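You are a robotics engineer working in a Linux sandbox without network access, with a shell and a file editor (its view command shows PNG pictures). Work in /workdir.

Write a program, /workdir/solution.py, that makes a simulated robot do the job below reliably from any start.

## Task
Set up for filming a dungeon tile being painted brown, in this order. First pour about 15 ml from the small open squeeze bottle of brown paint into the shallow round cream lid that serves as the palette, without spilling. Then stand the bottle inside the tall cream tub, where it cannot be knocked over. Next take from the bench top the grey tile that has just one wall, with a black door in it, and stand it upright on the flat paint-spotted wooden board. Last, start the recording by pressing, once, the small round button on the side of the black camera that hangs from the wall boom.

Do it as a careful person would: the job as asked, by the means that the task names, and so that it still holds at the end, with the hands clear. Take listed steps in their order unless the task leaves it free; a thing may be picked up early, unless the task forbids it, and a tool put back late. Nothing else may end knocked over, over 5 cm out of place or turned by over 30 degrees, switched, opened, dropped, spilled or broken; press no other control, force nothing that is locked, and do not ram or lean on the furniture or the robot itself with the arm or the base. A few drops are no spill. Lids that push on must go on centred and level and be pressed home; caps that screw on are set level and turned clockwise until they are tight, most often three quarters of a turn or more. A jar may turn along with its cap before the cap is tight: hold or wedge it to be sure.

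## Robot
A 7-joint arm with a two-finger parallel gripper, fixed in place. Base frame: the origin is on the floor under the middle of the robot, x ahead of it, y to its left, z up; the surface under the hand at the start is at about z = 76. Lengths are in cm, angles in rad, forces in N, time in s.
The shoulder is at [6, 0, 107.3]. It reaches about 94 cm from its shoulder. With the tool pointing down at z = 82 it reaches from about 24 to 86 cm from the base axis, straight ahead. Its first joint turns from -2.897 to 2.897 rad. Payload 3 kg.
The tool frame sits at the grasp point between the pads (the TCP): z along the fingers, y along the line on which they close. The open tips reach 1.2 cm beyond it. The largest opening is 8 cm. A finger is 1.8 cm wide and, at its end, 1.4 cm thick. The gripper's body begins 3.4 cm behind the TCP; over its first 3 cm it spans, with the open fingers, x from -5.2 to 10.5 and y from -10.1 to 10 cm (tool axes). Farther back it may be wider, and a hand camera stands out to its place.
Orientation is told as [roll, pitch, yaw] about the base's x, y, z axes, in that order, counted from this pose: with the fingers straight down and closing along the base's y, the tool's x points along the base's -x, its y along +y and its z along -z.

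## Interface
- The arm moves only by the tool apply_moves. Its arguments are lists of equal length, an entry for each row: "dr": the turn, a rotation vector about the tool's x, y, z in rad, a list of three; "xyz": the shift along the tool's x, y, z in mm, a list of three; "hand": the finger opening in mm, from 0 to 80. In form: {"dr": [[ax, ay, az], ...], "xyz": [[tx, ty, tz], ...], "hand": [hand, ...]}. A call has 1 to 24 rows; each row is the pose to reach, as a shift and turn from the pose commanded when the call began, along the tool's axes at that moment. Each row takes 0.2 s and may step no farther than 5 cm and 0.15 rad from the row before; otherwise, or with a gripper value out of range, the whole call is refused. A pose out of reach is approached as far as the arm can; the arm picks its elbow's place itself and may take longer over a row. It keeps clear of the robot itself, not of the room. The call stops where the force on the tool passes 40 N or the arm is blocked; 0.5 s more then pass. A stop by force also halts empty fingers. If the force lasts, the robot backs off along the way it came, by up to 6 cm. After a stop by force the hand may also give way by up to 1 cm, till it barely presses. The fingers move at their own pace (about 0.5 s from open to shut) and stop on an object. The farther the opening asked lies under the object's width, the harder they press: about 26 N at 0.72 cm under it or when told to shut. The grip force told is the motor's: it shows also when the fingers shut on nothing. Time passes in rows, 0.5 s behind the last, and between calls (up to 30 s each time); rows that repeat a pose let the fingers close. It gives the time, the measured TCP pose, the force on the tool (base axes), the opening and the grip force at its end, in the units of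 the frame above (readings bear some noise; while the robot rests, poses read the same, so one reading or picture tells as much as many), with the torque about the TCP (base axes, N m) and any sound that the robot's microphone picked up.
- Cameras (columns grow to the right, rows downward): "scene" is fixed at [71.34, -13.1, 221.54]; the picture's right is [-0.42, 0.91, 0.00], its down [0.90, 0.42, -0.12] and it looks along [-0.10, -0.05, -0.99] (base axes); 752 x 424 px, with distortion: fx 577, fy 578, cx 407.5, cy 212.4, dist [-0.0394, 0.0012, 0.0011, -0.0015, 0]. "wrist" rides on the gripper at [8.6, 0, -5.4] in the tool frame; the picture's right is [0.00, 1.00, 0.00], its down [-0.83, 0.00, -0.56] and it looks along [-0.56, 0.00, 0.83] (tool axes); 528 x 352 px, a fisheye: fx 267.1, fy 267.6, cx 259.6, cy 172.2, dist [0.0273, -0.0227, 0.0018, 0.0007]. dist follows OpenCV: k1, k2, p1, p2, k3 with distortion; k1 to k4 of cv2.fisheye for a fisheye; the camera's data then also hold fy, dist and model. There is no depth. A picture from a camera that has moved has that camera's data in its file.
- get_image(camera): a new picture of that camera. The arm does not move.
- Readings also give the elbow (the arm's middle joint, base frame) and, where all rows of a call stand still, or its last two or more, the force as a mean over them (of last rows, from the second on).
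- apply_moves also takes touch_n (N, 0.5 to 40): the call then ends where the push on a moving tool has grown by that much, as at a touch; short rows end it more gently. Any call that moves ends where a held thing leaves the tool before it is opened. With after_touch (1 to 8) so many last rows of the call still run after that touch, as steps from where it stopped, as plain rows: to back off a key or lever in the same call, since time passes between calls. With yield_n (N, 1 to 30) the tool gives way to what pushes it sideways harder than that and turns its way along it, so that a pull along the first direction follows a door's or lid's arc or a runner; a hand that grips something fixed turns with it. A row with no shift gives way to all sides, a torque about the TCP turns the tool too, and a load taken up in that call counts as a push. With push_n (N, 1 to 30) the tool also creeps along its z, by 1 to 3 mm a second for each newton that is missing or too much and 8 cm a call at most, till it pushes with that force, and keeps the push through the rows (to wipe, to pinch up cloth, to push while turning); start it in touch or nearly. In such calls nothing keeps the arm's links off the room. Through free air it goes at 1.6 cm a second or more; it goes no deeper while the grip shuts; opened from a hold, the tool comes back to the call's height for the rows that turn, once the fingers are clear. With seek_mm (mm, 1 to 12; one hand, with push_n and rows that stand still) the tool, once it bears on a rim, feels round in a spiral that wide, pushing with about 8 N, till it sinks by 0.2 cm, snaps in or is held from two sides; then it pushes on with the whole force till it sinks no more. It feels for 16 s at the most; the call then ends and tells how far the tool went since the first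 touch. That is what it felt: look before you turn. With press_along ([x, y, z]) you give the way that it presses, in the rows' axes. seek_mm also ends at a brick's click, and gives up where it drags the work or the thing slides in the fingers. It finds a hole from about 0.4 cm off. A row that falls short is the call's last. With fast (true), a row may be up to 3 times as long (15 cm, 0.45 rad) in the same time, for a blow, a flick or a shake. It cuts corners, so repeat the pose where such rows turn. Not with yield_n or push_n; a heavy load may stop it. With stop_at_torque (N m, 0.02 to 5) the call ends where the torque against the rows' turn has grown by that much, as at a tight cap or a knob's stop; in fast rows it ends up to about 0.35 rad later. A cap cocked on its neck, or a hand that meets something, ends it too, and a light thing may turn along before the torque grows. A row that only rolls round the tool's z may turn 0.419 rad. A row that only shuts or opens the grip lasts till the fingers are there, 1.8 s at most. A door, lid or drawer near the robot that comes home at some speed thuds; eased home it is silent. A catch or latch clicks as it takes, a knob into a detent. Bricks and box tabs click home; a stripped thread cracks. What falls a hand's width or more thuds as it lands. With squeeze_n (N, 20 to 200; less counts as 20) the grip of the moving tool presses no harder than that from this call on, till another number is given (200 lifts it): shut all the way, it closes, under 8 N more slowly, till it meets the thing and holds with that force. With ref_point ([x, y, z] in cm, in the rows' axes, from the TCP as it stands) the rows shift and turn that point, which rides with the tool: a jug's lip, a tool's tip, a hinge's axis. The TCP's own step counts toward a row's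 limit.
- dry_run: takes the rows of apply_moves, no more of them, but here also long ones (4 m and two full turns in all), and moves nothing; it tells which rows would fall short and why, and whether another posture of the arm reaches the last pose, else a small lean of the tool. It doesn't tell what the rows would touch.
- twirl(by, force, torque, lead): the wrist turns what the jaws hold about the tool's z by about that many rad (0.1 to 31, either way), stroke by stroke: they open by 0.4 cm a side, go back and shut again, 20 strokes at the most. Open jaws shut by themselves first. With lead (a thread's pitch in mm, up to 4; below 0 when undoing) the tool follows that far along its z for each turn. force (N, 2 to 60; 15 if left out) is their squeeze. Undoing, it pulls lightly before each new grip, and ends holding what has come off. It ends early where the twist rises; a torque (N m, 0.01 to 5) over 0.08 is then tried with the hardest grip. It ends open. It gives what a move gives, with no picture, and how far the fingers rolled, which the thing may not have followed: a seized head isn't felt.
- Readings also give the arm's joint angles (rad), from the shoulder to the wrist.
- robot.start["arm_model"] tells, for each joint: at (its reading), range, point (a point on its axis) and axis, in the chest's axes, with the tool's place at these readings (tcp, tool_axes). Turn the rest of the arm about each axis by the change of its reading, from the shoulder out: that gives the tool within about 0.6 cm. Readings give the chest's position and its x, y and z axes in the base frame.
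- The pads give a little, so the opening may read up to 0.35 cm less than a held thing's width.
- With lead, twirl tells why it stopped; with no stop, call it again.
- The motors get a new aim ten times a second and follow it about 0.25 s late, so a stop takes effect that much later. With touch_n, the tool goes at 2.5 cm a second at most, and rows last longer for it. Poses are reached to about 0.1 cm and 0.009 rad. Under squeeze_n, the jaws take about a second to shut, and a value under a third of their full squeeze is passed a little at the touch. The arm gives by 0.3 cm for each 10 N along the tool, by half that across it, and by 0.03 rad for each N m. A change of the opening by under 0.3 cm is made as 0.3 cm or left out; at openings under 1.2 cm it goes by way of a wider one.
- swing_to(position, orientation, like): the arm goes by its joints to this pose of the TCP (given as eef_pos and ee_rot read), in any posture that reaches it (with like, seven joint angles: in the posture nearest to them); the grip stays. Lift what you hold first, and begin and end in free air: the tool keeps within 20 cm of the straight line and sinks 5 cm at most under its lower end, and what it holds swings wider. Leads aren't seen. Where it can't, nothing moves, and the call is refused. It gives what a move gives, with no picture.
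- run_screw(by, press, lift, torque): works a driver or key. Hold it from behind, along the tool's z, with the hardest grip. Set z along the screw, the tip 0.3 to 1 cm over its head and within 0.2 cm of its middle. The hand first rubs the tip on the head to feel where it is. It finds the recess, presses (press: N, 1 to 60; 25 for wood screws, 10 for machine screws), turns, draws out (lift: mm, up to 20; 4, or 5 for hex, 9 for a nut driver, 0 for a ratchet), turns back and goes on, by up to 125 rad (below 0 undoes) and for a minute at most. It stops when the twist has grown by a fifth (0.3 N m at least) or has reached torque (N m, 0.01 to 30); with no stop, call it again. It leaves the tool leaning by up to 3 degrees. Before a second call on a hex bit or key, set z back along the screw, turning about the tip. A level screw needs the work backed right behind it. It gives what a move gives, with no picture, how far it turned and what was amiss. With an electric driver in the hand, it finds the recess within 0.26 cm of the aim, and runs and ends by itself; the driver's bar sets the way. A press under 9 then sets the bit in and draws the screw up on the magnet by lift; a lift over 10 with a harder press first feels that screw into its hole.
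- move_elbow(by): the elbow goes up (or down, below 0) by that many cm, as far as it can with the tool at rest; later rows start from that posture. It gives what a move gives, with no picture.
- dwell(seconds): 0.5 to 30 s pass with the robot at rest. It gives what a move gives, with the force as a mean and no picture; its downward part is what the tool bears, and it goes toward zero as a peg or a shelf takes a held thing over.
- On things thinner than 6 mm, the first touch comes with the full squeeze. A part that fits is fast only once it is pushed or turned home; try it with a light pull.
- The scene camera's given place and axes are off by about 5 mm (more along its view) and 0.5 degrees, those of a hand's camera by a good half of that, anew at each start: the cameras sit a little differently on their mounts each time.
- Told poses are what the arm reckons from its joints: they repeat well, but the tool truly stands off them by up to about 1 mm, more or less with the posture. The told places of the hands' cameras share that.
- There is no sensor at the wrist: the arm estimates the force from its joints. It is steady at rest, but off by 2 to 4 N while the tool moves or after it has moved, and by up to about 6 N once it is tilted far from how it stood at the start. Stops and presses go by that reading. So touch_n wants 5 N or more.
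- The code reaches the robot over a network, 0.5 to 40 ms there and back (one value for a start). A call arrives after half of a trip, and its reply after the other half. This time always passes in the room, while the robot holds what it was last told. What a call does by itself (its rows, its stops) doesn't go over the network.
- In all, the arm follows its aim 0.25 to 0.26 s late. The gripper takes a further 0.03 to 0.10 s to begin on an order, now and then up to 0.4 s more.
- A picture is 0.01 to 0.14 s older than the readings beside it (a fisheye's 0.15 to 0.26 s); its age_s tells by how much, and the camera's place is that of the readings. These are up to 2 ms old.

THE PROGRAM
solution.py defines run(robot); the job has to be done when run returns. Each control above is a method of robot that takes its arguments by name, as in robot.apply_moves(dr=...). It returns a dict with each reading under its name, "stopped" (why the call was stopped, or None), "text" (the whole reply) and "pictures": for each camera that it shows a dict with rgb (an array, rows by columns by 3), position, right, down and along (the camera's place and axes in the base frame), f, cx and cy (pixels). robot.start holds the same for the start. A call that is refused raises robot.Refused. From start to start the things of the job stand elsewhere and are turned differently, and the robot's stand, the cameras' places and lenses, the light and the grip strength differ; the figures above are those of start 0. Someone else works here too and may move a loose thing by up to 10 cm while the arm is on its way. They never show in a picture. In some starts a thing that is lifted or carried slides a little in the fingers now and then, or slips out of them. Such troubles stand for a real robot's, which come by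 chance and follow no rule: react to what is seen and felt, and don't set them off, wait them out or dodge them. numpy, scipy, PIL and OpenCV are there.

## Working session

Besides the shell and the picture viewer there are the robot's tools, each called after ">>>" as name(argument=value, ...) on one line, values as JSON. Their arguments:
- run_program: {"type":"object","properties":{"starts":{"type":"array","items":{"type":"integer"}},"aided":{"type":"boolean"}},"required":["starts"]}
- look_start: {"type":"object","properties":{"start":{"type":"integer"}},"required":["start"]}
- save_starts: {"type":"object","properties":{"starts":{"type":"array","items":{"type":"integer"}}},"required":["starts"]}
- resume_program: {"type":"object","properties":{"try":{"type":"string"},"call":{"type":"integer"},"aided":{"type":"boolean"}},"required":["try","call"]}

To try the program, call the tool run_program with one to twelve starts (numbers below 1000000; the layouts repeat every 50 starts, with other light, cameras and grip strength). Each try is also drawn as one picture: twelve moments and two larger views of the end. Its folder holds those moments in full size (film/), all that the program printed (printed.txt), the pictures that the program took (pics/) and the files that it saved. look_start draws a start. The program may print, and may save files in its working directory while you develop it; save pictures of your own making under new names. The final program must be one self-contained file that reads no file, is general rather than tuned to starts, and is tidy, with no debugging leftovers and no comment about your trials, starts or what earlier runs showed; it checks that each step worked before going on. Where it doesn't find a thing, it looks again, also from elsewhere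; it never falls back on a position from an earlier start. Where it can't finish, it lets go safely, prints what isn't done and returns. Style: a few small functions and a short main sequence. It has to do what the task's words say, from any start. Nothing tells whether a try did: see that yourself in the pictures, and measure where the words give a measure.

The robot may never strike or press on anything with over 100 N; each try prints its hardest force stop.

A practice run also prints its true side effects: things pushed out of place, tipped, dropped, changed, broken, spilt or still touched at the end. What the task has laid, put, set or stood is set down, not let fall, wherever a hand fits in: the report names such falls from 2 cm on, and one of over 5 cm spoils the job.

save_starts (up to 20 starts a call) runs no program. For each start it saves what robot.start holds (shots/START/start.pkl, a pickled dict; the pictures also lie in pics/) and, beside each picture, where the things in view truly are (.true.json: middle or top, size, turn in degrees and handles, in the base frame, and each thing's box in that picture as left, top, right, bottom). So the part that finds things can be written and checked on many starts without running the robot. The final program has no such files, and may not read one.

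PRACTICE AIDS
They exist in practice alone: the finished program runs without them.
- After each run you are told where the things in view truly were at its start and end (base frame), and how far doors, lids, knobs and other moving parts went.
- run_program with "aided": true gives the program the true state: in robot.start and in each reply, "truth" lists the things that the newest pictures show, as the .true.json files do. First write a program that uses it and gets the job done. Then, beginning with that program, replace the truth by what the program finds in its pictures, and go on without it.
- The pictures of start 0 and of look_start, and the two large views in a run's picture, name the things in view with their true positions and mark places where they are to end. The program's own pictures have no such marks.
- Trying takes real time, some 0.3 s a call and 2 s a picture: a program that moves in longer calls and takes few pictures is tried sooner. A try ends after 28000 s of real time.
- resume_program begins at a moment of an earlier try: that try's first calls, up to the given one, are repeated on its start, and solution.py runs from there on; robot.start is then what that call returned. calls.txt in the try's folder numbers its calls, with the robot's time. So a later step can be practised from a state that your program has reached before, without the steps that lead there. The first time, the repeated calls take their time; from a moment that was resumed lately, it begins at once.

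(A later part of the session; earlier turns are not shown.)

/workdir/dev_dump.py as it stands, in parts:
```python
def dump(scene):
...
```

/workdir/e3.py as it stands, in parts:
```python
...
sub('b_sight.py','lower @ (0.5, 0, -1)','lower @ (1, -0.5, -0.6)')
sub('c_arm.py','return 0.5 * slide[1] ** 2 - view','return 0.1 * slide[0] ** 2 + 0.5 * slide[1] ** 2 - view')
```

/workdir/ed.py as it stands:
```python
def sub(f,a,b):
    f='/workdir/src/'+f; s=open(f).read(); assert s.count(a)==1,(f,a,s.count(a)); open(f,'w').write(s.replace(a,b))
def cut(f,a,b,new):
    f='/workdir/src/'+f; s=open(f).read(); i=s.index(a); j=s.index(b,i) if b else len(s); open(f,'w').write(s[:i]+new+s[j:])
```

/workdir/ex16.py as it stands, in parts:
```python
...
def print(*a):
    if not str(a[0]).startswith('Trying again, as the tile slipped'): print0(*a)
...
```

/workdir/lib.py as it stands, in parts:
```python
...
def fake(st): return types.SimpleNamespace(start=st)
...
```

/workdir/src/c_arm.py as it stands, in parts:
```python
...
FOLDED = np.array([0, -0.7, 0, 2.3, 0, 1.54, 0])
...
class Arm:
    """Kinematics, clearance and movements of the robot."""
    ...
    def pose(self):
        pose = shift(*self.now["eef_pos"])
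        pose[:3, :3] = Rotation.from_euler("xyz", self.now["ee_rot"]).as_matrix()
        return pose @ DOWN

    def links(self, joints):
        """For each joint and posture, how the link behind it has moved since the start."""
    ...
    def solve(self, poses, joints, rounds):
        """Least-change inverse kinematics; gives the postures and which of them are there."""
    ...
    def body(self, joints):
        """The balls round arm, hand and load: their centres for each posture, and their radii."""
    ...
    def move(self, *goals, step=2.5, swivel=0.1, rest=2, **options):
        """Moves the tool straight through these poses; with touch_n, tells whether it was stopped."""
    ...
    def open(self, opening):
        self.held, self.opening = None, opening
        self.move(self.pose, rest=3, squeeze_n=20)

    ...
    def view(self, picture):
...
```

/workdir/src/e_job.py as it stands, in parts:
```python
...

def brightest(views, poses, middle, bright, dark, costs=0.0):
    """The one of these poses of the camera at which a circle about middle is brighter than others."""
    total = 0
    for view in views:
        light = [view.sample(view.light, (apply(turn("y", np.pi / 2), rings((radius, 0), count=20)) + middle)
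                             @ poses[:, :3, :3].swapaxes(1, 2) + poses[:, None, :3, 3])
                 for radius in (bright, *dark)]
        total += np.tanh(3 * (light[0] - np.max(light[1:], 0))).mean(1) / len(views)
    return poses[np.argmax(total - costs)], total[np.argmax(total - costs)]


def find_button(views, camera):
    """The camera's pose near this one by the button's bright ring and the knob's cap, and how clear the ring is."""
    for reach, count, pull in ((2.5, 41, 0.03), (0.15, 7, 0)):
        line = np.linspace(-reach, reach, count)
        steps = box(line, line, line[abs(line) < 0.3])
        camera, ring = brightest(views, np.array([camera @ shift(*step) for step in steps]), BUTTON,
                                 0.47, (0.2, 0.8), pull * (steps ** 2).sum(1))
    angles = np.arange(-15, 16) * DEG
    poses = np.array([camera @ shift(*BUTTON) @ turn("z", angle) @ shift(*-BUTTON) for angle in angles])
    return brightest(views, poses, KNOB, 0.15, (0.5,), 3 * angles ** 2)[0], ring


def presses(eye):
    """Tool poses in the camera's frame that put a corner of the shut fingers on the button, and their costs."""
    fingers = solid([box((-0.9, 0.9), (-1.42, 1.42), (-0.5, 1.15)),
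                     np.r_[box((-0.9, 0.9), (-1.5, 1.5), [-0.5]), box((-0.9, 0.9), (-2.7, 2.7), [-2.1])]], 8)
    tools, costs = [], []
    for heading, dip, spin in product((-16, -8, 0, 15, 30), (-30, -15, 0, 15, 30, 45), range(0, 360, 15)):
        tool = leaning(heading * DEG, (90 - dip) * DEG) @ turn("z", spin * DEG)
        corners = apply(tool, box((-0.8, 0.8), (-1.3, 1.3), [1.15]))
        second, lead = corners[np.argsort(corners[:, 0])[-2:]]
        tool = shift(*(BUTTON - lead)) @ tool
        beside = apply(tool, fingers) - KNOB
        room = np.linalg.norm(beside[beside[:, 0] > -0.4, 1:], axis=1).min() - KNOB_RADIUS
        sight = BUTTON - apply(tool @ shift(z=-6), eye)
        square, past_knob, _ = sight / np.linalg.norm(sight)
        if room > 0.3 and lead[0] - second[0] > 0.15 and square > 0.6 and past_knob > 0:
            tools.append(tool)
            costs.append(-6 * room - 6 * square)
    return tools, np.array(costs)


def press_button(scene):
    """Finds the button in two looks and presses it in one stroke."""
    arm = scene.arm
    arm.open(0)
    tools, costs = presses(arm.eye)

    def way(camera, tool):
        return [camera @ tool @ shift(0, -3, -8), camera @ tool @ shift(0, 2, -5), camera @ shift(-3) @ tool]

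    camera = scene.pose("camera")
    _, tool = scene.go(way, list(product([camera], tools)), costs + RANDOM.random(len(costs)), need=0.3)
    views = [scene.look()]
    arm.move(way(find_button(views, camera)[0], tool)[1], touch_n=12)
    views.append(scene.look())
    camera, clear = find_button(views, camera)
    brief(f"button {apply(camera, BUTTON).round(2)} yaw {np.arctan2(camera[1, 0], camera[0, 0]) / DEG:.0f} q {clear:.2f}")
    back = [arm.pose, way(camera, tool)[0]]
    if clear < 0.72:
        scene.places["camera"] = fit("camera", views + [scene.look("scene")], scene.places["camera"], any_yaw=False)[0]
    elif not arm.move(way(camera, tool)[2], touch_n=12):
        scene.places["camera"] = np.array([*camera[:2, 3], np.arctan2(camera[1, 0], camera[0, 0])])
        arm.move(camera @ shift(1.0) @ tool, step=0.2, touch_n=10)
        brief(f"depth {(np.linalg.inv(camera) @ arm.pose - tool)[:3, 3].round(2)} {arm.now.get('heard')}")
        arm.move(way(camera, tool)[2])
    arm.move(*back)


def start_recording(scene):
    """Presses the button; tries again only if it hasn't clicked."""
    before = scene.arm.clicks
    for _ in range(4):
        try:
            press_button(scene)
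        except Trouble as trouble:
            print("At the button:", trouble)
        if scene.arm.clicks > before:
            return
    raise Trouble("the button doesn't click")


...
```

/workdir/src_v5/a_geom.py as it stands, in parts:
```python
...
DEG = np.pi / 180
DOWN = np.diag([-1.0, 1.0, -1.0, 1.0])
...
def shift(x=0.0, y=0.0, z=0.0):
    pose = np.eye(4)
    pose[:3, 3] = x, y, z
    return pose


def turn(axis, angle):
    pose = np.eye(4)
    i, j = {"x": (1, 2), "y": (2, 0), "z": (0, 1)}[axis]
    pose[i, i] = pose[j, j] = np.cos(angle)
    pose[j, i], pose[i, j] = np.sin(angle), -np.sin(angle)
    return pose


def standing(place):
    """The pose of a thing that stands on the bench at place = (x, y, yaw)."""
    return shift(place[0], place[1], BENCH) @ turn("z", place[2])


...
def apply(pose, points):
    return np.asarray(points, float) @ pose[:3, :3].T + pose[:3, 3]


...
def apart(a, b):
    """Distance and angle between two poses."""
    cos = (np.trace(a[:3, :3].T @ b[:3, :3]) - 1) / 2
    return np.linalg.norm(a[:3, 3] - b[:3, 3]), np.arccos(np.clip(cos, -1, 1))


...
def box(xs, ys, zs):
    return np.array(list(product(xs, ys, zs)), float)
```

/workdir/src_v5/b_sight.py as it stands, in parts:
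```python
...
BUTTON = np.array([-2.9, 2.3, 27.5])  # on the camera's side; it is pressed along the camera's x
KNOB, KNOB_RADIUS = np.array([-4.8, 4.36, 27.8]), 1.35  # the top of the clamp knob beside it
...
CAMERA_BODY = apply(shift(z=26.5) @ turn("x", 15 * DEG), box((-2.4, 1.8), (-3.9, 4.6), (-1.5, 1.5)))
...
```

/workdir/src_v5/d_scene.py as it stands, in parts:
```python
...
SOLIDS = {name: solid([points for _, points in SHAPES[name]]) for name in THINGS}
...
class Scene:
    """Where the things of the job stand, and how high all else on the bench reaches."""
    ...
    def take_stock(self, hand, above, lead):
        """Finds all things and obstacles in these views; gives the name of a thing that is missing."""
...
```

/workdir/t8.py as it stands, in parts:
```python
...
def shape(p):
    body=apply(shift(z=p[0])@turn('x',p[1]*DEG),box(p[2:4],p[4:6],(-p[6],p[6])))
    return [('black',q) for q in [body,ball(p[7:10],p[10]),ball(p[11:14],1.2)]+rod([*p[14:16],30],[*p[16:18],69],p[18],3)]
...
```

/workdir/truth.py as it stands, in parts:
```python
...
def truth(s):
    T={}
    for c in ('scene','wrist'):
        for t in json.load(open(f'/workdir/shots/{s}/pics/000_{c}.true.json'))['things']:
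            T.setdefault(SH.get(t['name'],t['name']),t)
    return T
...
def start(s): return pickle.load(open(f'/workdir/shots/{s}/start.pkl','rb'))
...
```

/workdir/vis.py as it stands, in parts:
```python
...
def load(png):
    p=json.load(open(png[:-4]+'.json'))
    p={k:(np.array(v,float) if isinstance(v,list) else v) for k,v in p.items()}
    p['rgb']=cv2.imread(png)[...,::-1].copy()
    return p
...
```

```bash
cd /workdir && export OMP_NUM_THREADS=1 OPENBLAS_NUM_THREADS=1 && sed -n 1,23p lib.py; sed -n '/def survey/,/def over_board/p' solution.py | head -60; sed -n '/def take_stock/,/def survey/p' solution.py | head -40; ls runs/087_start305019/pics | head -20 | tr '\n' ' '; python3 - <<'EOF'
import cv2,numpy as np
f='runs/087_start305019/pics/%03d_wrist.png'; g='runs/087_start480022/pics/'
import glob
ok=sorted(glob.glob(g+'*_wrist.png'))[-2:]
ims=[cv2.imread(x) for x in [f%201,f%204]+ok]
ims=[cv2.resize(np.clip(255*(i/255.)**0.6,0,255).astype(np.uint8),None,fx=1.3,fy=1.3) for i in ims]
cv2.imwrite('v/a.png',np.vstack([np.hstack(ims[:2]),np.hstack(ims[2:])]))
EOF
```

```text
import glob,types,pickle,json,time,sys
for f in sorted(glob.glob('/workdir/src/[a-y]_*.py')): exec(compile(open(f).read(),f,'exec'))
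from truth import truth,bench,start,rz,SH
import vis
def fake(st): return types.SimpleNamespace(start=st)
def draw(view,name,place,im=None,rest=UPRIGHT,col=(255,0,255)):
    im=view.camera['rgb'].copy() if im is None else im
    for c,p in SHAPES[name]: cv2.polylines(im,[view.outline(apply(standing(place)@rest,p))],True,col,1,cv2.LINE_AA,4)
    return im
def wrap(a,p=360): return (a+p/2)%p-p/2
def true_place(s,n):
    if n=='camera':
        b=bench(s)
        if b is None: return None
        y=b[1]+np.arctan2(-.94,.33); return np.array([*(b[0]-rz(y)@BUTTON)[:2],y])
    t=truth(s)[n]; return np.array([*t['centre'][:2],t['yaw']*DEG])
def load_run(folder,with_start=True):
    st,log=pickle.load(open(folder+'/log.pkl','rb')); arm=Arm(fake(st)); V=[]
    if with_start: V=[('s0',arm.view(st['pictures']['scene'])),('w0',arm.view(st['pictures']['wrist']))]
    for n,now,r in log:
        arm.now=now; arm.opening=now['finger_gap']
        V.append((n,arm.view(list(r['pictures'].values())[0])))
    return arm,V
    def survey(self):
        """Looks over the bench from the folded arm, from more sides until all is found."""
        arm, hand, above = self.arm, [], []
        ahead = np.arctan2(self.middle[1], self.middle[0] - 6)
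        here = np.clip(arm.joints[0] - ahead, -0.4, 0.4)
        for sides, lead in (([here, np.copysign(0.75, here), -np.copysign(0.75, here)], 1.25),
                            ([-0.3, 0.3], 1.1), ([1.1, -1.1], 0.85)):
            for side in sides:
                arm.travel(FOLDED + [np.clip(ahead + side, -2.4, 1.65), 0, 0, 0, 0, 0, 0.65 * side])
                hand.append(arm.look())
                above.append(arm.look("scene"))
                if len(hand) == 1 and self.spot("camera", hand + above, self.middle, 70):
                    arm.obstacles = cKDTree(apply(self.pose("camera"), SOLIDS["camera"]))
            missing = self.take_stock(hand, above[-2:], lead)
            if not missing:
                return
        raise Trouble(f"the {missing} isn't to be found")

    def take_stock(self, hand, above, lead):
        """Finds all things and obstacles in these views; gives the name of a thing that is missing."""
        if not self.spot("camera", hand + above, self.middle, 70, lead, count=9):
            return "camera"
        views = [self.unblock(view) for view in hand + above]
        if not self.spot("board", views, self.middle, 70, lead):
            return "board"
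        by_hand, from_above = (fit("board", some, self.places["board"], any_yaw=False)[0]
                               for some in (views[:len(hand)], views[len(hand):]))
        self.drift = np.clip(by_hand - from_above, -2.5, 2.5) * (1, 1, 0)  # the overhead camera's error
        for view in above:
            view.eye = view.eye + self.drift
        self.places["camera"] = fit("camera", hand + above, self.places["camera"], any_yaw=False)[0]
        for name in THINGS:
            screens = ("camera", "bottle", "tub") if name == "tile" else ("camera",)
            if not self.spot(name, [self.unblock(view, screens) for view in hand + above], self.middle, 70, lead):
                return name
        views = [self.unblock(view) for view in hand + above]
        self.cups = [place for quality, place, _ in find("cup", views, self.middle, 70, count=8) if quality > 0.2]
        for view in views:
            self.carve(view)
        for name, radius in THINGS.items():
            self.heights[np.linalg.norm(self.cells[..., :2] - self.places[name][:2], axis=2) < radius + 2] = 0
        return None

    def vacant(self, points):
        """Which of these points lie where nothing else has stood."""
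        rows, columns = np.moveaxis(np.clip(points[..., :2].round() + 115, 0, 230).astype(int), -1, 0)
        return self.heights[rows, columns] == 0

    def over_board(self, name, margin):
    def take_stock(self, hand, above, lead):
        """Finds all things and obstacles in these views; gives the name of a thing that is missing."""
        if not self.spot("camera", hand + above, self.middle, 70, lead, count=9):
            return "camera"
        views = [self.unblock(view) for view in hand + above]
        if not self.spot("board", views, self.middle, 70, lead):
            return "board"
        by_hand, from_above = (fit("board", some, self.places["board"], any_yaw=False)[0]
                               for some in (views[:len(hand)], views[len(hand):]))
        self.drift = np.clip(by_hand - from_above, -2.5, 2.5) * (1, 1, 0)  # the overhead camera's error
        for view in above:
            view.eye = view.eye + self.drift
        self.places["camera"] = fit("camera", hand + above, self.places["camera"], any_yaw=False)[0]
        for name in THINGS:
            screens = ("camera", "bottle", "tub") if name == "tile" else ("camera",)
            if not self.spot(name, [self.unblock(view, screens) for view in hand + above], self.middle, 70, lead):
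                return name
        views = [self.unblock(view) for view in hand + above]
        self.cups = [place for quality, place, _ in find("cup", views, self.middle, 70, count=8) if quality > 0.2]
        for view in views:
            self.carve(view)
        for name, radius in THINGS.items():
            self.heights[np.linalg.norm(self.cells[..., :2] - self.places[name][:2], axis=2) < radius + 2] = 0
        return None

    def vacant(self, points):
        """Which of these points lie where nothing else has stood."""
        rows, columns = np.moveaxis(np.clip(points[..., :2].round() + 115, 0, 230).astype(int), -1, 0)
        return self.heights[rows, columns] == 0

    def over_board(self, name, margin):
        """Whether the thing's middle lies that far inside the board's edges."""
        middle = apply(np.linalg.inv(self.pose("board")), [*self.places[name][:2], BENCH])
        return (abs(middle[:2]) < BOARD_SIZE / 2 - margin).all()

    def gaze(self, name, distances, last=None):
        """Aims the hand camera at a thing, if it can a third of a turn on from the last heading; gives the new one."""
        target = (*self.places[name][:2], BENCH + 2)
        options = list(product(HEADINGS, (40 * DEG, 50 * DEG, 62 * DEG), distances,
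                               (-0.45, 0.45) if self.arm.held else (0,)))
000_scene.json 000_scene.png 000_wrist.json 000_wrist.png 004_wrist.json 004_wrist.png 005_scene.json 005_scene.png 010_wrist.json 010_wrist.png 011_scene.json 011_scene.png 017_wrist.json 017_wrist.png 018_scene.json 018_scene.png 028_wrist.json 028_wrist.png 031_wrist.json 031_wrist.png 
```

View /workdir/v/a.png

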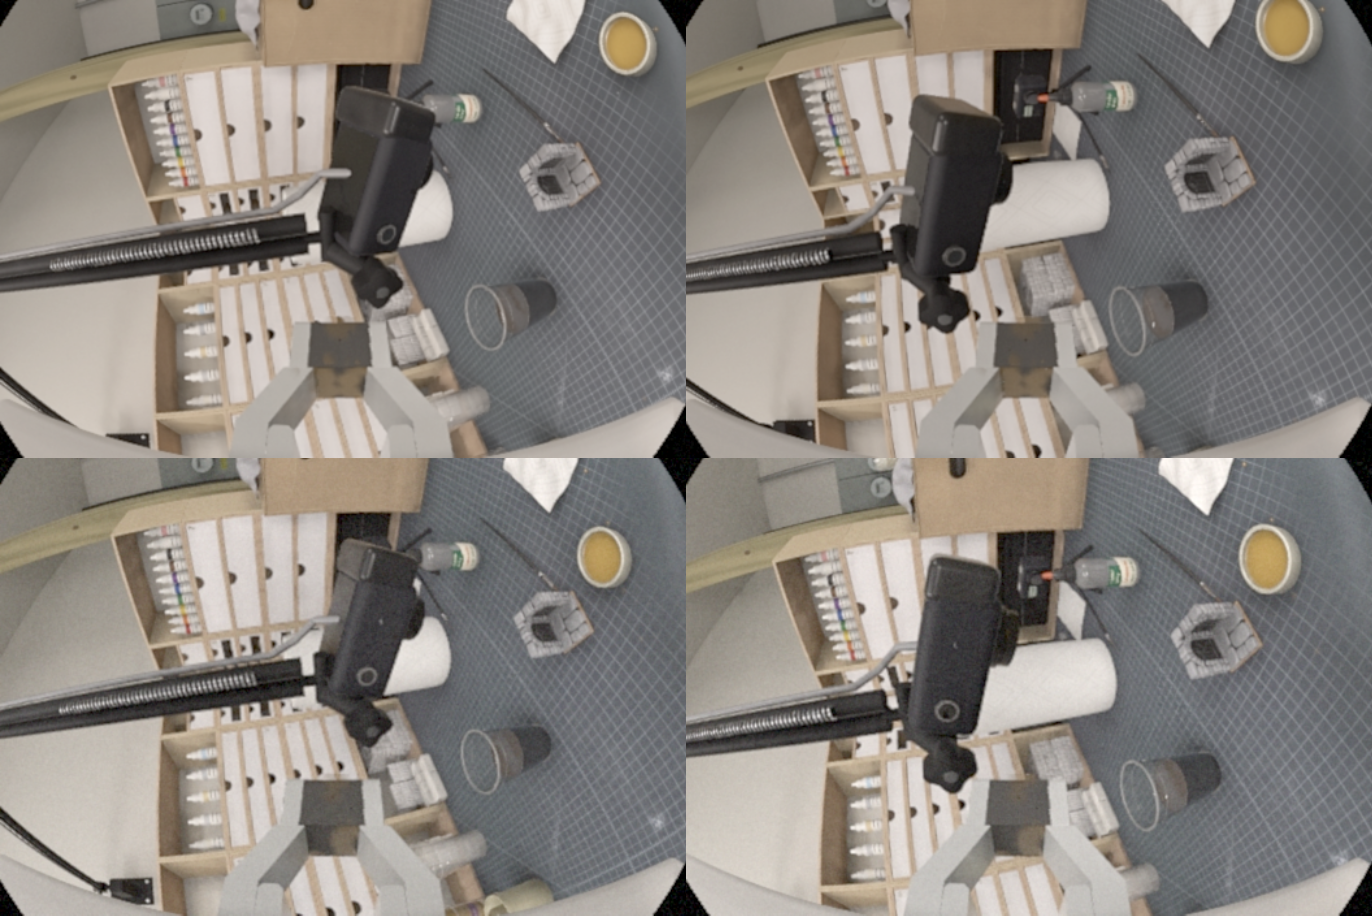

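>>> save_starts(starts=[305019])

```text
shots/305019: start.pkl, pics/000_scene.true.json, pics/000_wrist.true.json
```

```bash
cd /workdir && cat > solution.py <<'EOF'
def run(robot):
    print(robot.start["text"])
EOF
```

```text
(no output)
```

>>> resume_program(try="087_start305019", call=38)

```text
start 305019: the program ran to its end; ended at 84 s after 0 calls; force stops 0; side effects: earth stone is still touched; picture: runs/089_start305019/film.png
truly, at the start (base frame, cm): earth stone paint bottle middle [47.8, 58.0, 81.1], turned -26.0 degrees; palette lid middle [53.1, 12.0, 76.9], turned 52.0 degrees; cream mixing tub middle [64.8, 60.5, 80.0], turned -174.0 degrees; single doorway tile middle [21.5, 65.3, 78.9], turned 2.0 degrees; drying board middle [33.4, 19.9, 76.3], turned 151.0 degrees; overhead camera middle [55.6, 21.7, 102.7], turned to -35.0 degrees (shut -35.0, open 35.0)
truly, at the end (base frame, cm): earth stone paint bottle middle [52.3, 7.8, 84.1], turned -143.0 degrees; palette lid middle [53.1, 12.0, 76.9], turned 52.0 degrees; cream mixing tub middle [64.8, 60.5, 80.0], turned -174.0 degrees; single doorway tile middle [21.5, 65.3, 78.9], turned 2.0 degrees; drying board middle [33.4, 19.9, 76.3], turned 151.0 degrees; used paper towel middle [59.1, 1.1, 76.4], its own corners [[62.9, 10.4, 76.9], [49.3, 0.5, 76.0], [55.4, -8.3, 76.4], [68.9, 1.6, 76.3]], 100% lying open; corner doorway tile middle [64.1, 22.9, 78.9], turned -155.0 degrees; fine paint brush middle [70.6, 12.6, 76.3], turned 131.0 degrees; overhead camera middle [55.6, 21.7, 102.7], turned to -35.0 degrees (shut -35.0, open 35.0); castle grey paint bottle cap middle [80.6, 10.6, 87.5], turned -105.0 degrees; castle grey paint bottle middle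 [80.6, 10.6, 81.2], turned -105.0 degrees; rinse water cup middle [71.1, 37.8, 81.0], turned -45.0 degrees; tripod camera middle [92.9, 6.3, 82.5], turned -45.0 degrees; long liner brush middle [95.8, 12.7, 76.3], turned 127.0 degrees; paper towel on the roll middle [95.5, 22.4, 89.8], its own corners [[102.9, 18.0, 76.0], [103.1, 18.5, 103.4], [96.1, 30.6, 103.5], [96.3, 30.5, 76.0]], 3% lying open
truly, parts that move: overhead camera turns from -35 (shut) to 35 (open) degrees: -35 at the start, -35 to -35 on the way, -35 at the end; camera boom turns from -12 (shut) to 75 (open) degrees: -12 at the start, -12 to -12 on the way, -12 at the end
taken
```

>>> resume_program(try="087_start305019", call=39)

```text
start 305019: the program ran to its end; ended at 88 s after 0 calls; force stops 0; side effects: earth stone is still touched; picture: runs/090_start305019/film.png
truly, at the start (base frame, cm): earth stone paint bottle middle [47.8, 58.0, 81.1], turned -26.0 degrees; palette lid middle [53.1, 12.0, 76.9], turned 52.0 degrees; cream mixing tub middle [64.8, 60.5, 80.0], turned -174.0 degrees; single doorway tile middle [21.5, 65.3, 78.9], turned 2.0 degrees; drying board middle [33.4, 19.9, 76.3], turned 151.0 degrees; overhead camera middle [55.6, 21.7, 102.7], turned to -35.0 degrees (shut -35.0, open 35.0)
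truly, at the end (base frame, cm): earth stone paint bottle middle [51.0, 8.2, 81.6], turned -175.0 degrees; palette lid middle [53.1, 12.0, 76.9], turned 52.0 degrees; cream mixing tub middle [64.8, 60.5, 80.0], turned -174.0 degrees; single doorway tile middle [21.5, 65.3, 78.9], turned 2.0 degrees; drying board middle [33.4, 19.9, 76.3], turned 151.0 degrees; used paper towel middle [59.1, 1.1, 76.4], its own corners [[62.9, 10.4, 76.9], [49.3, 0.5, 76.0], [55.4, -8.3, 76.4], [68.9, 1.6, 76.3]], 100% lying open; corner doorway tile middle [64.1, 22.9, 78.9], turned -155.0 degrees; fine paint brush middle [70.6, 12.6, 76.3], turned 131.0 degrees; overhead camera middle [55.6, 21.7, 102.7], turned to -20.6 degrees (shut -35.0, open 35.0); castle grey paint bottle middle [80.6, 10.6, 81.2], turned -105.0 degrees; castle grey paint bottle cap middle [80.6, 10.6, 87.5], turned -105.0 degrees; rinse water cup middle [71.1, 37.8, 81.0], turned -45.0 degrees; tripod camera middle [92.9, 6.3, 82.5], turned -45.0 degrees; earth stone paint bottle cap middle [45.9, 53.1, 77.9], turned -45.0 degrees; long liner brush middle [95.8, 12.7, 76.3], turned 127.0 degrees
truly, parts that move: overhead camera turns from -35 (shut) to 35 (open) degrees: -35 at the start, -35 to -20.6 on the way, -20.6 at the end
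time_s: 87.5
eef_pos: [52.06, 10.25, 82.29]
ee_rot: [-0.904, 0.265, 0.447]
force: [0.7, 0.9, 0.4]
moment: [-0.09, -0.09, -0.06]
finger_gap: 3.01
gripper_force: 17.6
joint angles: [-0.412, 0.717, 0.944, 2.239, -1.428, 1.546, 0.892]
elbow: [31.1, -3.61, 127.9]
joints allow a turn about the tool's z of: [1.222, -4.538]
the wrist leant on something, up to 27 N
chest position: [0.01, 0.01, 107.3]
chest axes: [[1.0, 0.0, 0.0], [0.0, 1.0, 0.0], [0.0, 0.0, 1.0]]
stops so far: 1
stopped in row 12: the arm was blocked; the commanded pose is now the measured one
```

>>> resume_program(try="087_start305019", call=40)

```text
start 305019: the program ran to its end; ended at 88 s after 0 calls; force stops 0; side effects: earth stone is still touched; picture: runs/091_start305019/film.png
truly, at the start (base frame, cm): earth stone paint bottle middle [47.8, 58.0, 81.1], turned -26.0 degrees; palette lid middle [53.1, 12.0, 76.9], turned 52.0 degrees; cream mixing tub middle [64.8, 60.5, 80.0], turned -174.0 degrees; single doorway tile middle [21.5, 65.3, 78.9], turned 2.0 degrees; drying board middle [33.4, 19.9, 76.3], turned 151.0 degrees; overhead camera middle [55.6, 21.7, 102.7], turned to -35.0 degrees (shut -35.0, open 35.0)
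truly, at the end (base frame, cm): earth stone paint bottle middle [51.0, 8.1, 81.7], turned -178.0 degrees; palette lid middle [53.1, 12.0, 76.9], turned 52.0 degrees; cream mixing tub middle [64.8, 60.5, 80.0], turned -174.0 degrees; single doorway tile middle [21.5, 65.3, 78.9], turned 2.0 degrees; drying board middle [33.4, 19.9, 76.3], turned 151.0 degrees; used paper towel middle [59.1, 1.1, 76.4], its own corners [[62.9, 10.4, 76.9], [49.3, 0.5, 76.0], [55.4, -8.3, 76.4], [68.9, 1.6, 76.3]], 100% lying open; corner doorway tile middle [64.1, 22.9, 78.9], turned -155.0 degrees; fine paint brush middle [70.6, 12.6, 76.3], turned 131.0 degrees; overhead camera middle [55.6, 21.7, 102.7], turned to -19.2 degrees (shut -35.0, open 35.0); castle grey paint bottle middle [80.6, 10.6, 81.2], turned -105.0 degrees; castle grey paint bottle cap middle [80.6, 10.6, 87.5], turned -105.0 degrees; rinse water cup middle [71.1, 37.8, 81.0], turned -45.0 degrees; tripod camera middle [92.9, 6.3, 82.5], turned -45.0 degrees; earth stone paint bottle cap middle [45.9, 53.1, 77.9], turned -45.0 degrees; long liner brush middle [95.8, 12.7, 76.3], turned 127.0 degrees
truly, parts that move: overhead camera turns from -35 (shut) to 35 (open) degrees: -35 at the start, -35 to -19.2 on the way, -19.2 at the end
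time_s: 88.4
eef_pos: [52.07, 10.16, 82.34]
ee_rot: [-0.918, 0.283, 0.447]
force: [0.8, 0.5, 0.3]
moment: [0.1, -0.26, -0.11]
finger_gap: 3.01
gripper_force: 17.6
joint angles: [-0.4, 0.721, 0.935, 2.232, -1.424, 1.564, 0.878]
elbow: [31.2, -3.41, 127.8]
joints allow a turn about the tool's z of: [1.222, -4.363]
the wrist leant on something, up to 18 N
chest position: [0.0, 0.01, 107.3]
chest axes: [[1.0, 0.0, 0.0], [0.0, 1.0, 0.0], [0.0, 0.0, 1.0]]
stops so far: 2
stopped in row 2: the arm was blocked; the commanded pose is now the measured one
```

```bash
cd /workdir && cp final_v3.py solution.py && sed -n '/^LINK_BALLS/,/^class Arm/p' solution.py | head -40; sed -n '/def body/,/def rate/p' solution.py
```

```text
LINK_BALLS = {
    2: [(0, 0, 14, 7), (2, 0, 23, 7), (8.2, 4, 31.6, 7.5), (8.2, -4, 31.6, 7.5)],
    3: [(1, 0, 41, 7)],
    4: [(0, 0, 47, 6), (0, 4, 52, 5.5), (0, 7.5, 57, 4), (0, 8.7, 63, 4.3), (0, 7.5, 70, 6)],
    5: [(0, 0, 70, 5.5), (-8.8, 0, 66.5, 5.5), (-8.8, 0, 72, 5)],
}
# ... and round the hand and its camera, in the tool frame.
HAND_BALLS = [(0, y, z, 2.9) for y in (-8, -4, 0, 4, 8) for z in (-5.7, -9)] + [
    (-3.2, 0, -7, 3), (-4, 0, -5, 1.6), (9.4, 0, -6.8, 2.5), (5.5, 0, -8.5, 1.6), (0, 0, -14, 5),
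    (0, -6.5, -13.5, 3.2)]
LOAD_BALLS = {"bottle": [(0, 0, z, 1.9) for z in (1.2, 3.2, 5.2, 7.2)] + [(0, 0, 9.5, 0.9)],
              "tile": [(x, y, 1.2, 1.9) for x in (-1.3, 1.3) for y in (-1.3, 1.3)]
              + [(WALL_MIDDLE, y, 4.5, 1.6) for y in (-1.4, 1.4)]}
# What the hand camera sees of a shut finger on the +y side, and of the hand's body.
FINGER = [box((-1, 1), (-0.1, 1.55), (-0.6, 1.2)),
          np.r_[box((-1, 1), (0.7, 1.8), [-0.4]), box((-1, 1), (1.1, 2.8), (-2, -3.5))]]
PALM = [box((-2, 1), (y, y + 3), (-3.05, -6)) for y in range(-12, 12, 3)]
POST, POST_RADIUS = np.array([-15.3, 17.1]), 3.0  # the upright on the robot's own stand
REST = np.array([0, -0.3, 0, 2.0, 0, 1.4, -0.7])
FOLDED = np.array([0, -0.7, 0, 2.3, 0, 1.54, 0])


def span(a, b):
    """How far postures are apart."""
    return np.linalg.norm(np.subtract(a, b) * [2, 2, 1.5, 1.5, 1, 1, 0.7], axis=-1)


class Arm:
    def body(self, joints):
        """The balls round arm, hand and load: their centres for each posture, and their radii."""
        links = self.links(joints)
        hand = np.array(HAND_BALLS + [(0, side * (self.now["finger_gap"] / 2 + y), z, r) for side in (-1, 1)
                                      for y, z, r in ((0.7, 0.2, 1.1), (1.8, -2.2, 1.3))])
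        if self.held:
            load = np.array(LOAD_BALLS[self.held])
            hand = np.r_[hand, np.c_[apply(np.linalg.inv(self.grip), load[:, :3]), load[:, 3]]]
        balls = self.balls + [(6, apply(self.tool, hand[:, :3]), hand[:, 3])]
        centres = [c @ links[j, :, :3, :3].swapaxes(1, 2) + links[j, :, None, :3, 3] for j, c, _ in balls]
        return np.concatenate(centres, 1), np.concatenate([r for _, _, r in balls])

    def clearance(self, joints):
        """The least room between the balls and the obstacles, the bench or the robot's trunk."""
        centres, radii = self.body(joints)
        room = np.minimum(self.obstacles.query(centres, distance_upper_bound=12)[0], 12)
        room = np.minimum(room, np.linalg.norm(centres[..., :2] - POST, axis=2) - POST_RADIUS + 1)
        trunk = centres[:, 10:] - self.points[1]
        trunk[..., 2] = np.maximum(trunk[..., 2] - 10, 0)
        room[:, 10:] = np.minimum(room[:, 10:], np.linalg.norm(trunk, axis=2) - 12)
        height = centres[..., 2] - radii - BENCH + np.where(radii > 2, -0.2, 1)  # fingers and load may go lower
        return np.where(height < 0, -99, np.minimum(room - radii, height + 1)).min(1)

    def rate(self, ways, joints, limit=0.08):
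```

```bash
cd /workdir && export OMP_NUM_THREADS=1 OPENBLAS_NUM_THREADS=1 && cat > t142.py <<'EOF'
from lib import *
f='runs/087_start305019'
st=pickle.load(open('shots/305019/start.pkl','rb')); arm=Arm(fake(st)); sc=Scene(arm)
def pic(n,cam='wrist'):
    k=f'{f}/pics/{n:03d}_{cam}.png'; d=dict(json.load(open(k[:-3]+'json')),rgb=np.ascontiguousarray(cv2.imread(k)[...,::-1])); d.setdefault('model','')
    return d
def tool(p):
    r,dn,a=[np.array(p[k]) for k in('right','down','along')]
    w=st['pictures']['wrist']; C=lambda q:np.r_[np.c_[np.transpose([q['right'],q['down'],q['along']]),q['position']],[[0,0,0,1]]]
    return C(p)@np.linalg.inv(C(w))@T0
T0=arm.pose
def goto(n,seed,gap=8):
    T=tool(pic(n)); q,ok=arm.solve(T[None],np.array([seed],float),40)
    arm.now=dict(arm.now,**{'joint angles':q[0].tolist(),'eef_pos':T[:3,3].tolist(),'ee_rot':Rotation.from_matrix((T@DOWN)[:3,:3]).as_euler('xyz').tolist(),'finger_gap':gap})
    return q[0]
if __name__=='__main__':
    hand,above=[],[]
    for n in (4,10,17):
        T=tool(pic(n)); goto(n,FOLDED+[np.arctan2(T[1,3],T[0,3]-6),0,0,0,0,0,0])
        hand.append(arm.view(pic(n))); above.append(arm.view(pic(n+1,'scene')))
    print(sc.take_stock(hand,above[-2:],1.25),{k:np.round(v,2) for k,v in sc.places.items()},sc.drift)
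    print('button est',apply(sc.pose('camera'),BUTTON).round(2),'true 54.7 24.9 103.5; yaw',sc.places['camera'][2]/DEG)
    pickle.dump((sc.places,sc.rests,sc.heights,sc.cups),open('/tmp/sc305.pkl','wb'))
    y=np.arctan2(-.94,.33)+45*DEG*0
    for q in ([-0.412,0.717,0.944,2.239,-1.428,1.546,0.892],):
        arm.now=dict(arm.now,finger_gap=3.0)
        c,r=arm.body(np.array([q])); c=c[0]
        tree=cKDTree(apply(sc.pose('camera'),SOLIDS['camera'])); d,i=tree.query(c)
        for k in np.argsort(d-r)[:5]: print('ball',k,c[k].round(1),r[k],'room',(d-r)[k].round(2),'cam pt',SOLIDS['camera'][i[k]])
EOF
python3 t142.py; sed -n '/^SHAPES/,/^OUTLINES/p' solution.py | grep -n camera -A3; cat truth.py | head -30
```

```text
None {'camera': array([56.31, 21.08,  5.81]), 'board': array([33.51, 19.38,  2.64]), 'bottle': array([48.01, 57.68,  0.  ]), 'lid': array([53.31, 11.48,  0.  ]), 'tub': array([65.21, 60.18,  0.  ]), 'tile': array([21.61, 64.88,  1.66])} [ 0.5 -0.5  0. ]
button est [ 54.78  24.45 103.5 ] true 54.7 24.9 103.5; yaw 332.8647889756541
ball 10 [ 46.3  20.8 101.3] 5.5 room 0.31 cam pt [-3.  -4.5 26. ]
ball 28 [52.4 17.7 95.3] 3.2 room 1.07 cam pt [-2.  -4.  23.5]
ball 11 [47.4 29.1 96.7] 5.5 room 3.01 cam pt [-5.5  4.5 26.5]
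ball 12 [48.4 24.8 93.5] 5.0 room 3.72 cam pt [-3.  -3.  23.5]
ball 14 [53.9 13.5 93.8] 2.9 room 4.0 cam pt [ 1.5 -4.  23.5]
14:    "camera": [("black grey", CAMERA_BODY)] + [("black", part) for part in
15-               [ball(KNOB + (1, 0, 0), KNOB_RADIUS), ball((0.2, -0.2, 24.2), 1.2)]
16-               + rod(*BOOM[:2], 0.9, 3) + rod(*BOOM[1:], 0.9, 2)],
17-}
--
26:    "camera": ("black", [(1, 27), (2, 27)], (7.5, 27)),
27-}
28-OUTLINES = {"bottle": "brown green ivory paint", "lid": "brown ivory wet", "tub": "cream", "board": "tan",
import pickle,json,numpy as np,os
from vis import *
SH={'earth stone paint bottle':'bottle','palette lid':'lid','cream mixing tub':'tub','single doorway tile':'tile','drying board':'board','overhead camera record key':'key','overhead camera':'cam'}
def truth(s):
    T={}
    for c in ('scene','wrist'):
        for t in json.load(open(f'/workdir/shots/{s}/pics/000_{c}.true.json'))['things']:
            T.setdefault(SH.get(t['name'],t['name']),t)
    return T
def rz(a): return np.array([[np.cos(a),-np.sin(a),0],[np.sin(a),np.cos(a),0],[0,0,1]])
def start(s): return pickle.load(open(f'/workdir/shots/{s}/start.pkl','rb'))
def bench(s):
    "key xy (z=0), yaw"
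    if os.path.exists('/workdir/bench.json'):
        B=json.load(open('/workdir/bench.json'))
        if str(s) in B: return np.array(B[str(s)][:2]+[0]),B[str(s)][2]
    T=truth(s); q=np.pi/4
    if 'key' in T:
        a=T['key']['axis']; y=np.round((np.arctan2(a[1],a[0])-np.arctan2(-.94,.33))/q)*q
        return np.array(T['key']['centre'])*[1,1,0],y
    if 'cam' in T:
        a=T['cam']['axis']; y=np.round((np.arctan2(a[1],a[0])-np.arctan2(-.31,-.9))/q)*q
        y=(y+np.pi)%(2*np.pi)-np.pi
        return (np.array(T['cam']['centre'])+rz(y)@[1.7,2.9,0])*[1,1,0],y
```

```bash
cd /workdir && export OMP_NUM_THREADS=1 OPENBLAS_NUM_THREADS=1 && cat > t143.py <<'EOF'
from t142 import *
print({k:v for k,v in truth(305019)['cam'].items() if k!='box'})
places,rests,_,_=pickle.load(open('/tmp/sc305.pkl','rb'))
q=np.array([[-0.412,0.717,0.944,2.239,-1.428,1.546,0.892]])
straight=np.linalg.inv(arm.links(np.zeros((1,7)))[:,0])@shift(*arm.points[1])
L=arm.links(q)[5,0]@straight[5]
yaw=np.arctan2(-.94,.33)+45*DEG
print('true yaw',yaw/DEG)
cam=standing([*(np.array([54.7,24.9,0])-rz(yaw)@BUTTON)[:2],yaw])
mid=apply(np.linalg.inv(cam),[55.6,21.7,102.7]); print('middle in model',mid.round(2))
for a in (0,14.4,-14.4):
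    P=apply(np.linalg.inv(L)@cam@shift(*mid)@turn('z',a*DEG)@shift(*-mid),CAMERA_BODY)
    print(a,P[np.argsort(np.linalg.norm(P-(-2,0,70),axis=1))[:3]].round(1).tolist())
# button search on the swivelled camera
for pair in ((201,204),(210,212)):
    V=[]
    for n in pair:
        goto(n,[0.9,0,0,2.2,0,1.5,0],0); V.append(arm.view(pic(n)))
    c,clear=find_button(V,standing(places['camera'])); print(pair,apply(c,BUTTON).round(2),np.degrees(np.arctan2(c[1,0],c[0,0])).round(1),round(clear,2))
    for da in (-24,-16,-8,8,16,24):
        c0=standing(places['camera'])@shift(*mid)@turn('z',da*DEG)@shift(*-mid)
        c,clear=find_button(V,c0); print('   ',da,apply(c,BUTTON).round(2),np.degrees(np.arctan2(c[1,0],c[0,0])).round(1),round(clear,2))
EOF
python3 t143.py
```

```text
{'name': 'overhead camera', 'centre': [55.6, 21.7, 102.7], 'handles': [[55.9, 22.4, 103.0]], 'moves': 'turns', 'axis': [-0.42, -0.86, -0.29], 'pivot': [55.9, 22.4, 103.0], 'now': -35.0, 'shut_open': [-35.0, 35.0]}
true yaw -25.655670727878853
middle in model [-0.7  -0.19 26.7 ]
0 [[-1.4, -5.7, 73.0], [1.3, -6.2, 71.7], [-1.0, -9.3, 75.1]]
14.4 [[-1.1, -6.3, 73.6], [1.6, -6.9, 72.4], [-4.8, -8.7, 66.3]]
-14.4 [[-1.8, -5.3, 72.3], [0.8, -5.6, 70.9], [-0.7, -8.3, 75.0]]
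(201, 204) [ 53.48  24.16 103.25] -12.1 0.03
    -24 [ 56.67  23.44 103.7 ] -58.1 -0.08
    -16 [ 54.1   24.82 103.1 ] -54.1 0.3
    -8 [ 54.11  24.84 103.1 ] -50.1 0.26
    8 [ 53.51  24.14 103.25] -9.1 0.01
    16 [ 53.82  24.12 103.1 ] -11.1 -0.0
    24 [ 53.61  24.14 103.25] -5.1 -0.04
(210, 212) [ 54.15  24.21 103.1 ] -12.1 0.05
    -24 [ 55.05  24.41 103.1 ] -60.1 -0.04
    -16 [ 54.13  24.85 103.1 ] -55.1 0.32
    -8 [ 54.11  24.84 103.1 ] -50.1 0.26
    8 [ 54.06  24.19 103.15] -9.1 0.03
    16 [ 54.3   24.18 103.1 ] -8.1 0.01
    24 [ 54.21  24.18 103.15] -5.1 -0.01
```

```bash
cd /workdir && ls runs/090_start305019/film | tail -4; python3 - <<'EOF'
import cv2,glob,numpy as np
f=sorted(glob.glob('/workdir/runs/090_start305019/film/*'))
ims=[cv2.imread(x) for x in f]; print([i.shape for i in ims][-4:])
im=[i for i in ims if i.shape[1]==752][-1]
cv2.imwrite('/workdir/v/a.png',cv2.resize(im[170:390,330:600],None,fx=4,fy=4,interpolation=cv2.INTER_CUBIC))
EOF
```

```text
08_88s.png
09_88s.png
10_88s.png
11_88s.png
[(400, 640, 3), (400, 640, 3), (400, 640, 3), (400, 640, 3)]Traceback (most recent call last):
  File "<stdin>", line 4, in <module>
IndexError: list index out of range
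```

View /workdir/v/a.png

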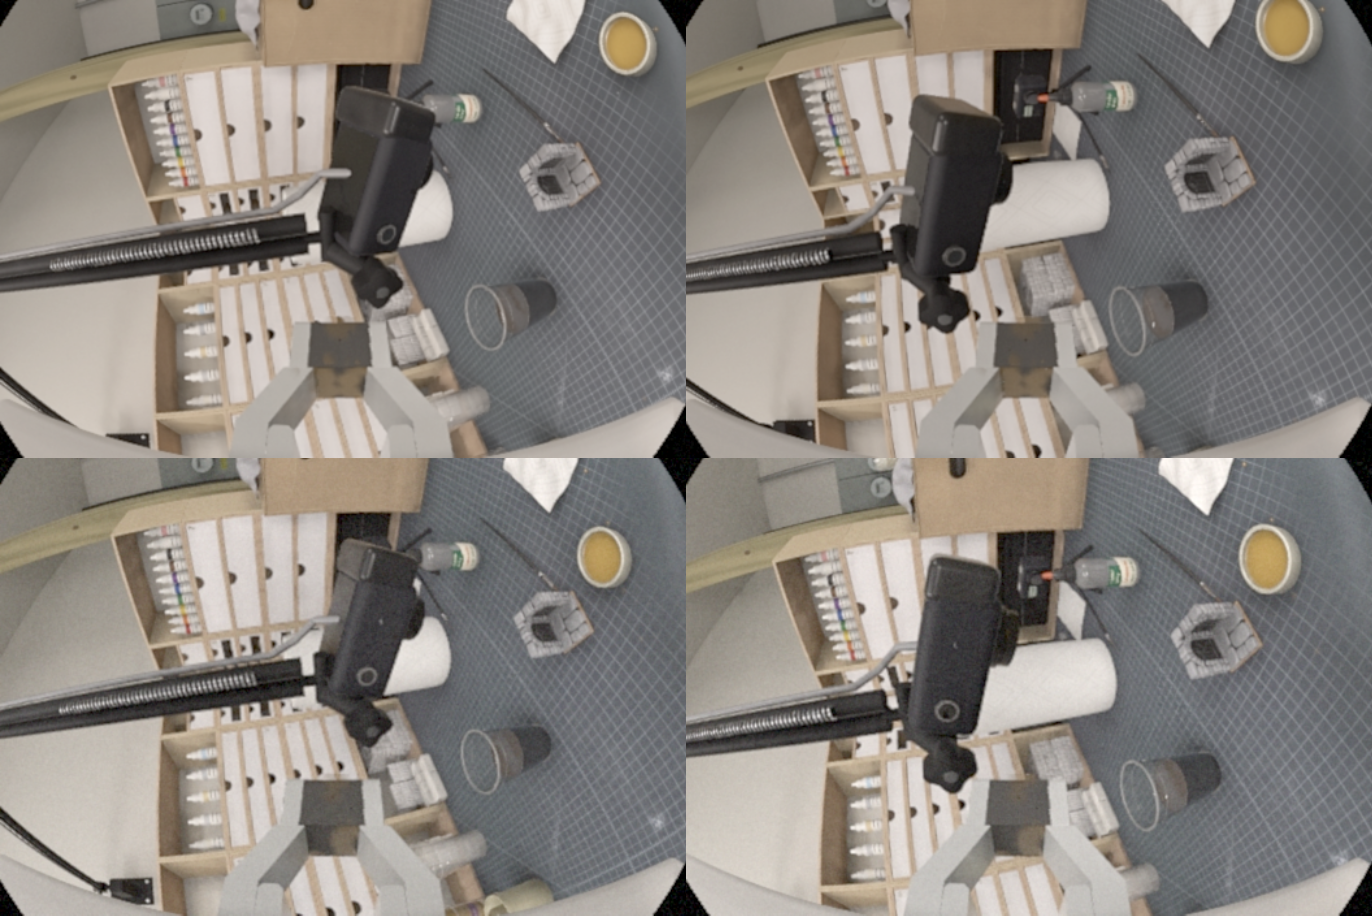

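```bash
cd /workdir && export OMP_NUM_THREADS=1 OPENBLAS_NUM_THREADS=1 && cp -r src src_v6 && sed -n '/^def find_button/,/^def presses/p;/^def press_button/,/^def start_rec/p' src/e_job.py | grep -n "note\|brief"; sed -n '/^def pour_portion/,/^def pour(/p' src/e_job.py | tail -20; grep -n "^BOOM" src/*.py
```

```text
29:    brief(f"button {apply(camera, BUTTON).round(2)} yaw {np.arctan2(camera[1, 0], camera[0, 0]) / DEG:.0f} q {clear:.2f}")
36:        brief(f"depth {(np.linalg.inv(camera) @ arm.pose - tool)[:3, 3].round(2)} {arm.now.get('heard')}")
    option = scene.reach("lid", way, options, np.abs(options) @ (0, 1, 1, 0.3) + 3 * np.array(moves), tries=2)
    note("pour option", np.round(option, 2))
    poses = way(*option)
    try:
        arm.move(*poses[1:-1], swivel=0.08)
        for _ in range(3):
            scene.watch("lid")
            if not scene.passable(way(*option)[-1:], "lid"):
                raise Trouble("the bottle has slid too far in the fingers")
            if apart(arm.pose, way(*option)[-1])[1] > 0.5 * DEG:
                arm.move(way(*option)[-1], swivel=0.05)
            arm.wait(4)
        brief(f"({arm.lean(arm.joints)[0] / DEG:.1f})")
    finally:
        arm.move(poses[4], poses[3], swivel=0.08, rest=5)
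        arm.move(poses[2], poses[1], swivel=0.08, rest=5)
    arm.move(poses[0], step=1.5)


def pour(scene):
src/b_sight.py:46:BOOM = [(-0.6, 2.8, 30), (3.6, 5.3, 69), (13.3, 33, 74.5)]
```

```bash
cd /workdir && export OMP_NUM_THREADS=1 OPENBLAS_NUM_THREADS=1 && cat > /tmp/e.py <<'EOF'
from ed import *
sub('c_arm.py','''    5: [(0, 0, 70, 5.5), (-8.8, 0, 66.5, 5.5), (-8.8, 0, 72, 5)],
''','''    5: [(0, 0, 70, 5.5), (0, -2.2, 70, 5), (-4.4, -0.6, 69.5, 5.2), (-8.8, 0, 66.5, 5.5), (-8.8, 0, 72, 5)],
''')
sub('b_sight.py','''BOOM = [(-0.6''','''CAMERA_AXLE = shift(-0.73, 0.57, 27) @ turn("x", 17 * DEG)  # the body can swivel about this frame's y
BOOM = [(-0.6''')
sub('e_job.py','''        arm.move(poses[4], poses[3], swivel=0.08, rest=5)
        arm.move(poses[2], poses[1], swivel=0.08, rest=5)
''','''        passed = max(np.argmin([apart(arm.pose, pose)[1] for pose in poses]) - 1, 1)
        for stage in ((4, 3), (2, 1)):
            arm.move(*[poses[min(k, passed)] for k in stage], swivel=0.08, rest=5)
''')
cut('e_job.py','def find_button(','def presses(','''def find_button(views, camera, swivel):
    """The holder's pose near this one by the button's bright ring and the knob's cap, and how clear the ring is."""
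    for reach, count, pull in ((2.5, 41, 0.03), (0.15, 7, 0)):
        line = np.linspace(-reach, reach, count)
        steps = box(line, line, line[abs(line) < 0.3])
        body, ring = brightest(views, np.array([camera @ shift(*step) for step in steps]) @ swivel, BUTTON,
                               0.47, (0.2, 0.8), pull * (steps ** 2).sum(1))
        camera = body @ np.linalg.inv(swivel)
    angles, button = np.arange(-15, 16) * DEG, apply(swivel, BUTTON)
    poses = np.array([camera @ shift(*button) @ turn("z", angle) @ shift(*-button) for angle in angles])
    return brightest(views, poses, KNOB, 0.15, (0.5,), 3 * angles ** 2)[0], ring


''')
sub('e_job.py','''def brightest(''','''CLEAR_RING = 0.72
SWIVELS = [CAMERA_AXLE @ turn("y", -angle * DEG) @ np.linalg.inv(CAMERA_AXLE) for angle in (0, 14, 26)]


def brightest(''')
s=open('/workdir/src/e_job.py').read(); i=s.index('    camera = scene.pose("camera")\n    _, tool'); print(s[i:s.index('def start_recording')])
EOF
PYTHONPATH=. python3 /tmp/e.py
```

```text
    camera = scene.pose("camera")
    _, tool = scene.go(way, list(product([camera], tools)), costs + RANDOM.random(len(costs)), need=0.3)
    views = [scene.look()]
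    arm.move(way(find_button(views, camera)[0], tool)[1], touch_n=12)
    views.append(scene.look())
    camera, clear = find_button(views, camera)
    brief(f"button {apply(camera, BUTTON).round(2)} yaw {np.arctan2(camera[1, 0], camera[0, 0]) / DEG:.0f} q {clear:.2f}")
    back = [arm.pose, way(camera, tool)[0]]
    if clear < 0.72:
        scene.places["camera"] = fit("camera", views + [scene.look("scene")], scene.places["camera"], any_yaw=False)[0]
    elif not arm.move(way(camera, tool)[2], touch_n=12):
        scene.places["camera"] = np.array([*camera[:2, 3], np.arctan2(camera[1, 0], camera[0, 0])])
        arm.move(camera @ shift(1.0) @ tool, step=0.2, touch_n=10)
        brief(f"depth {(np.linalg.inv(camera) @ arm.pose - tool)[:3, 3].round(2)} {arm.now.get('heard')}")
        arm.move(way(camera, tool)[2])
    arm.move(*back)
```

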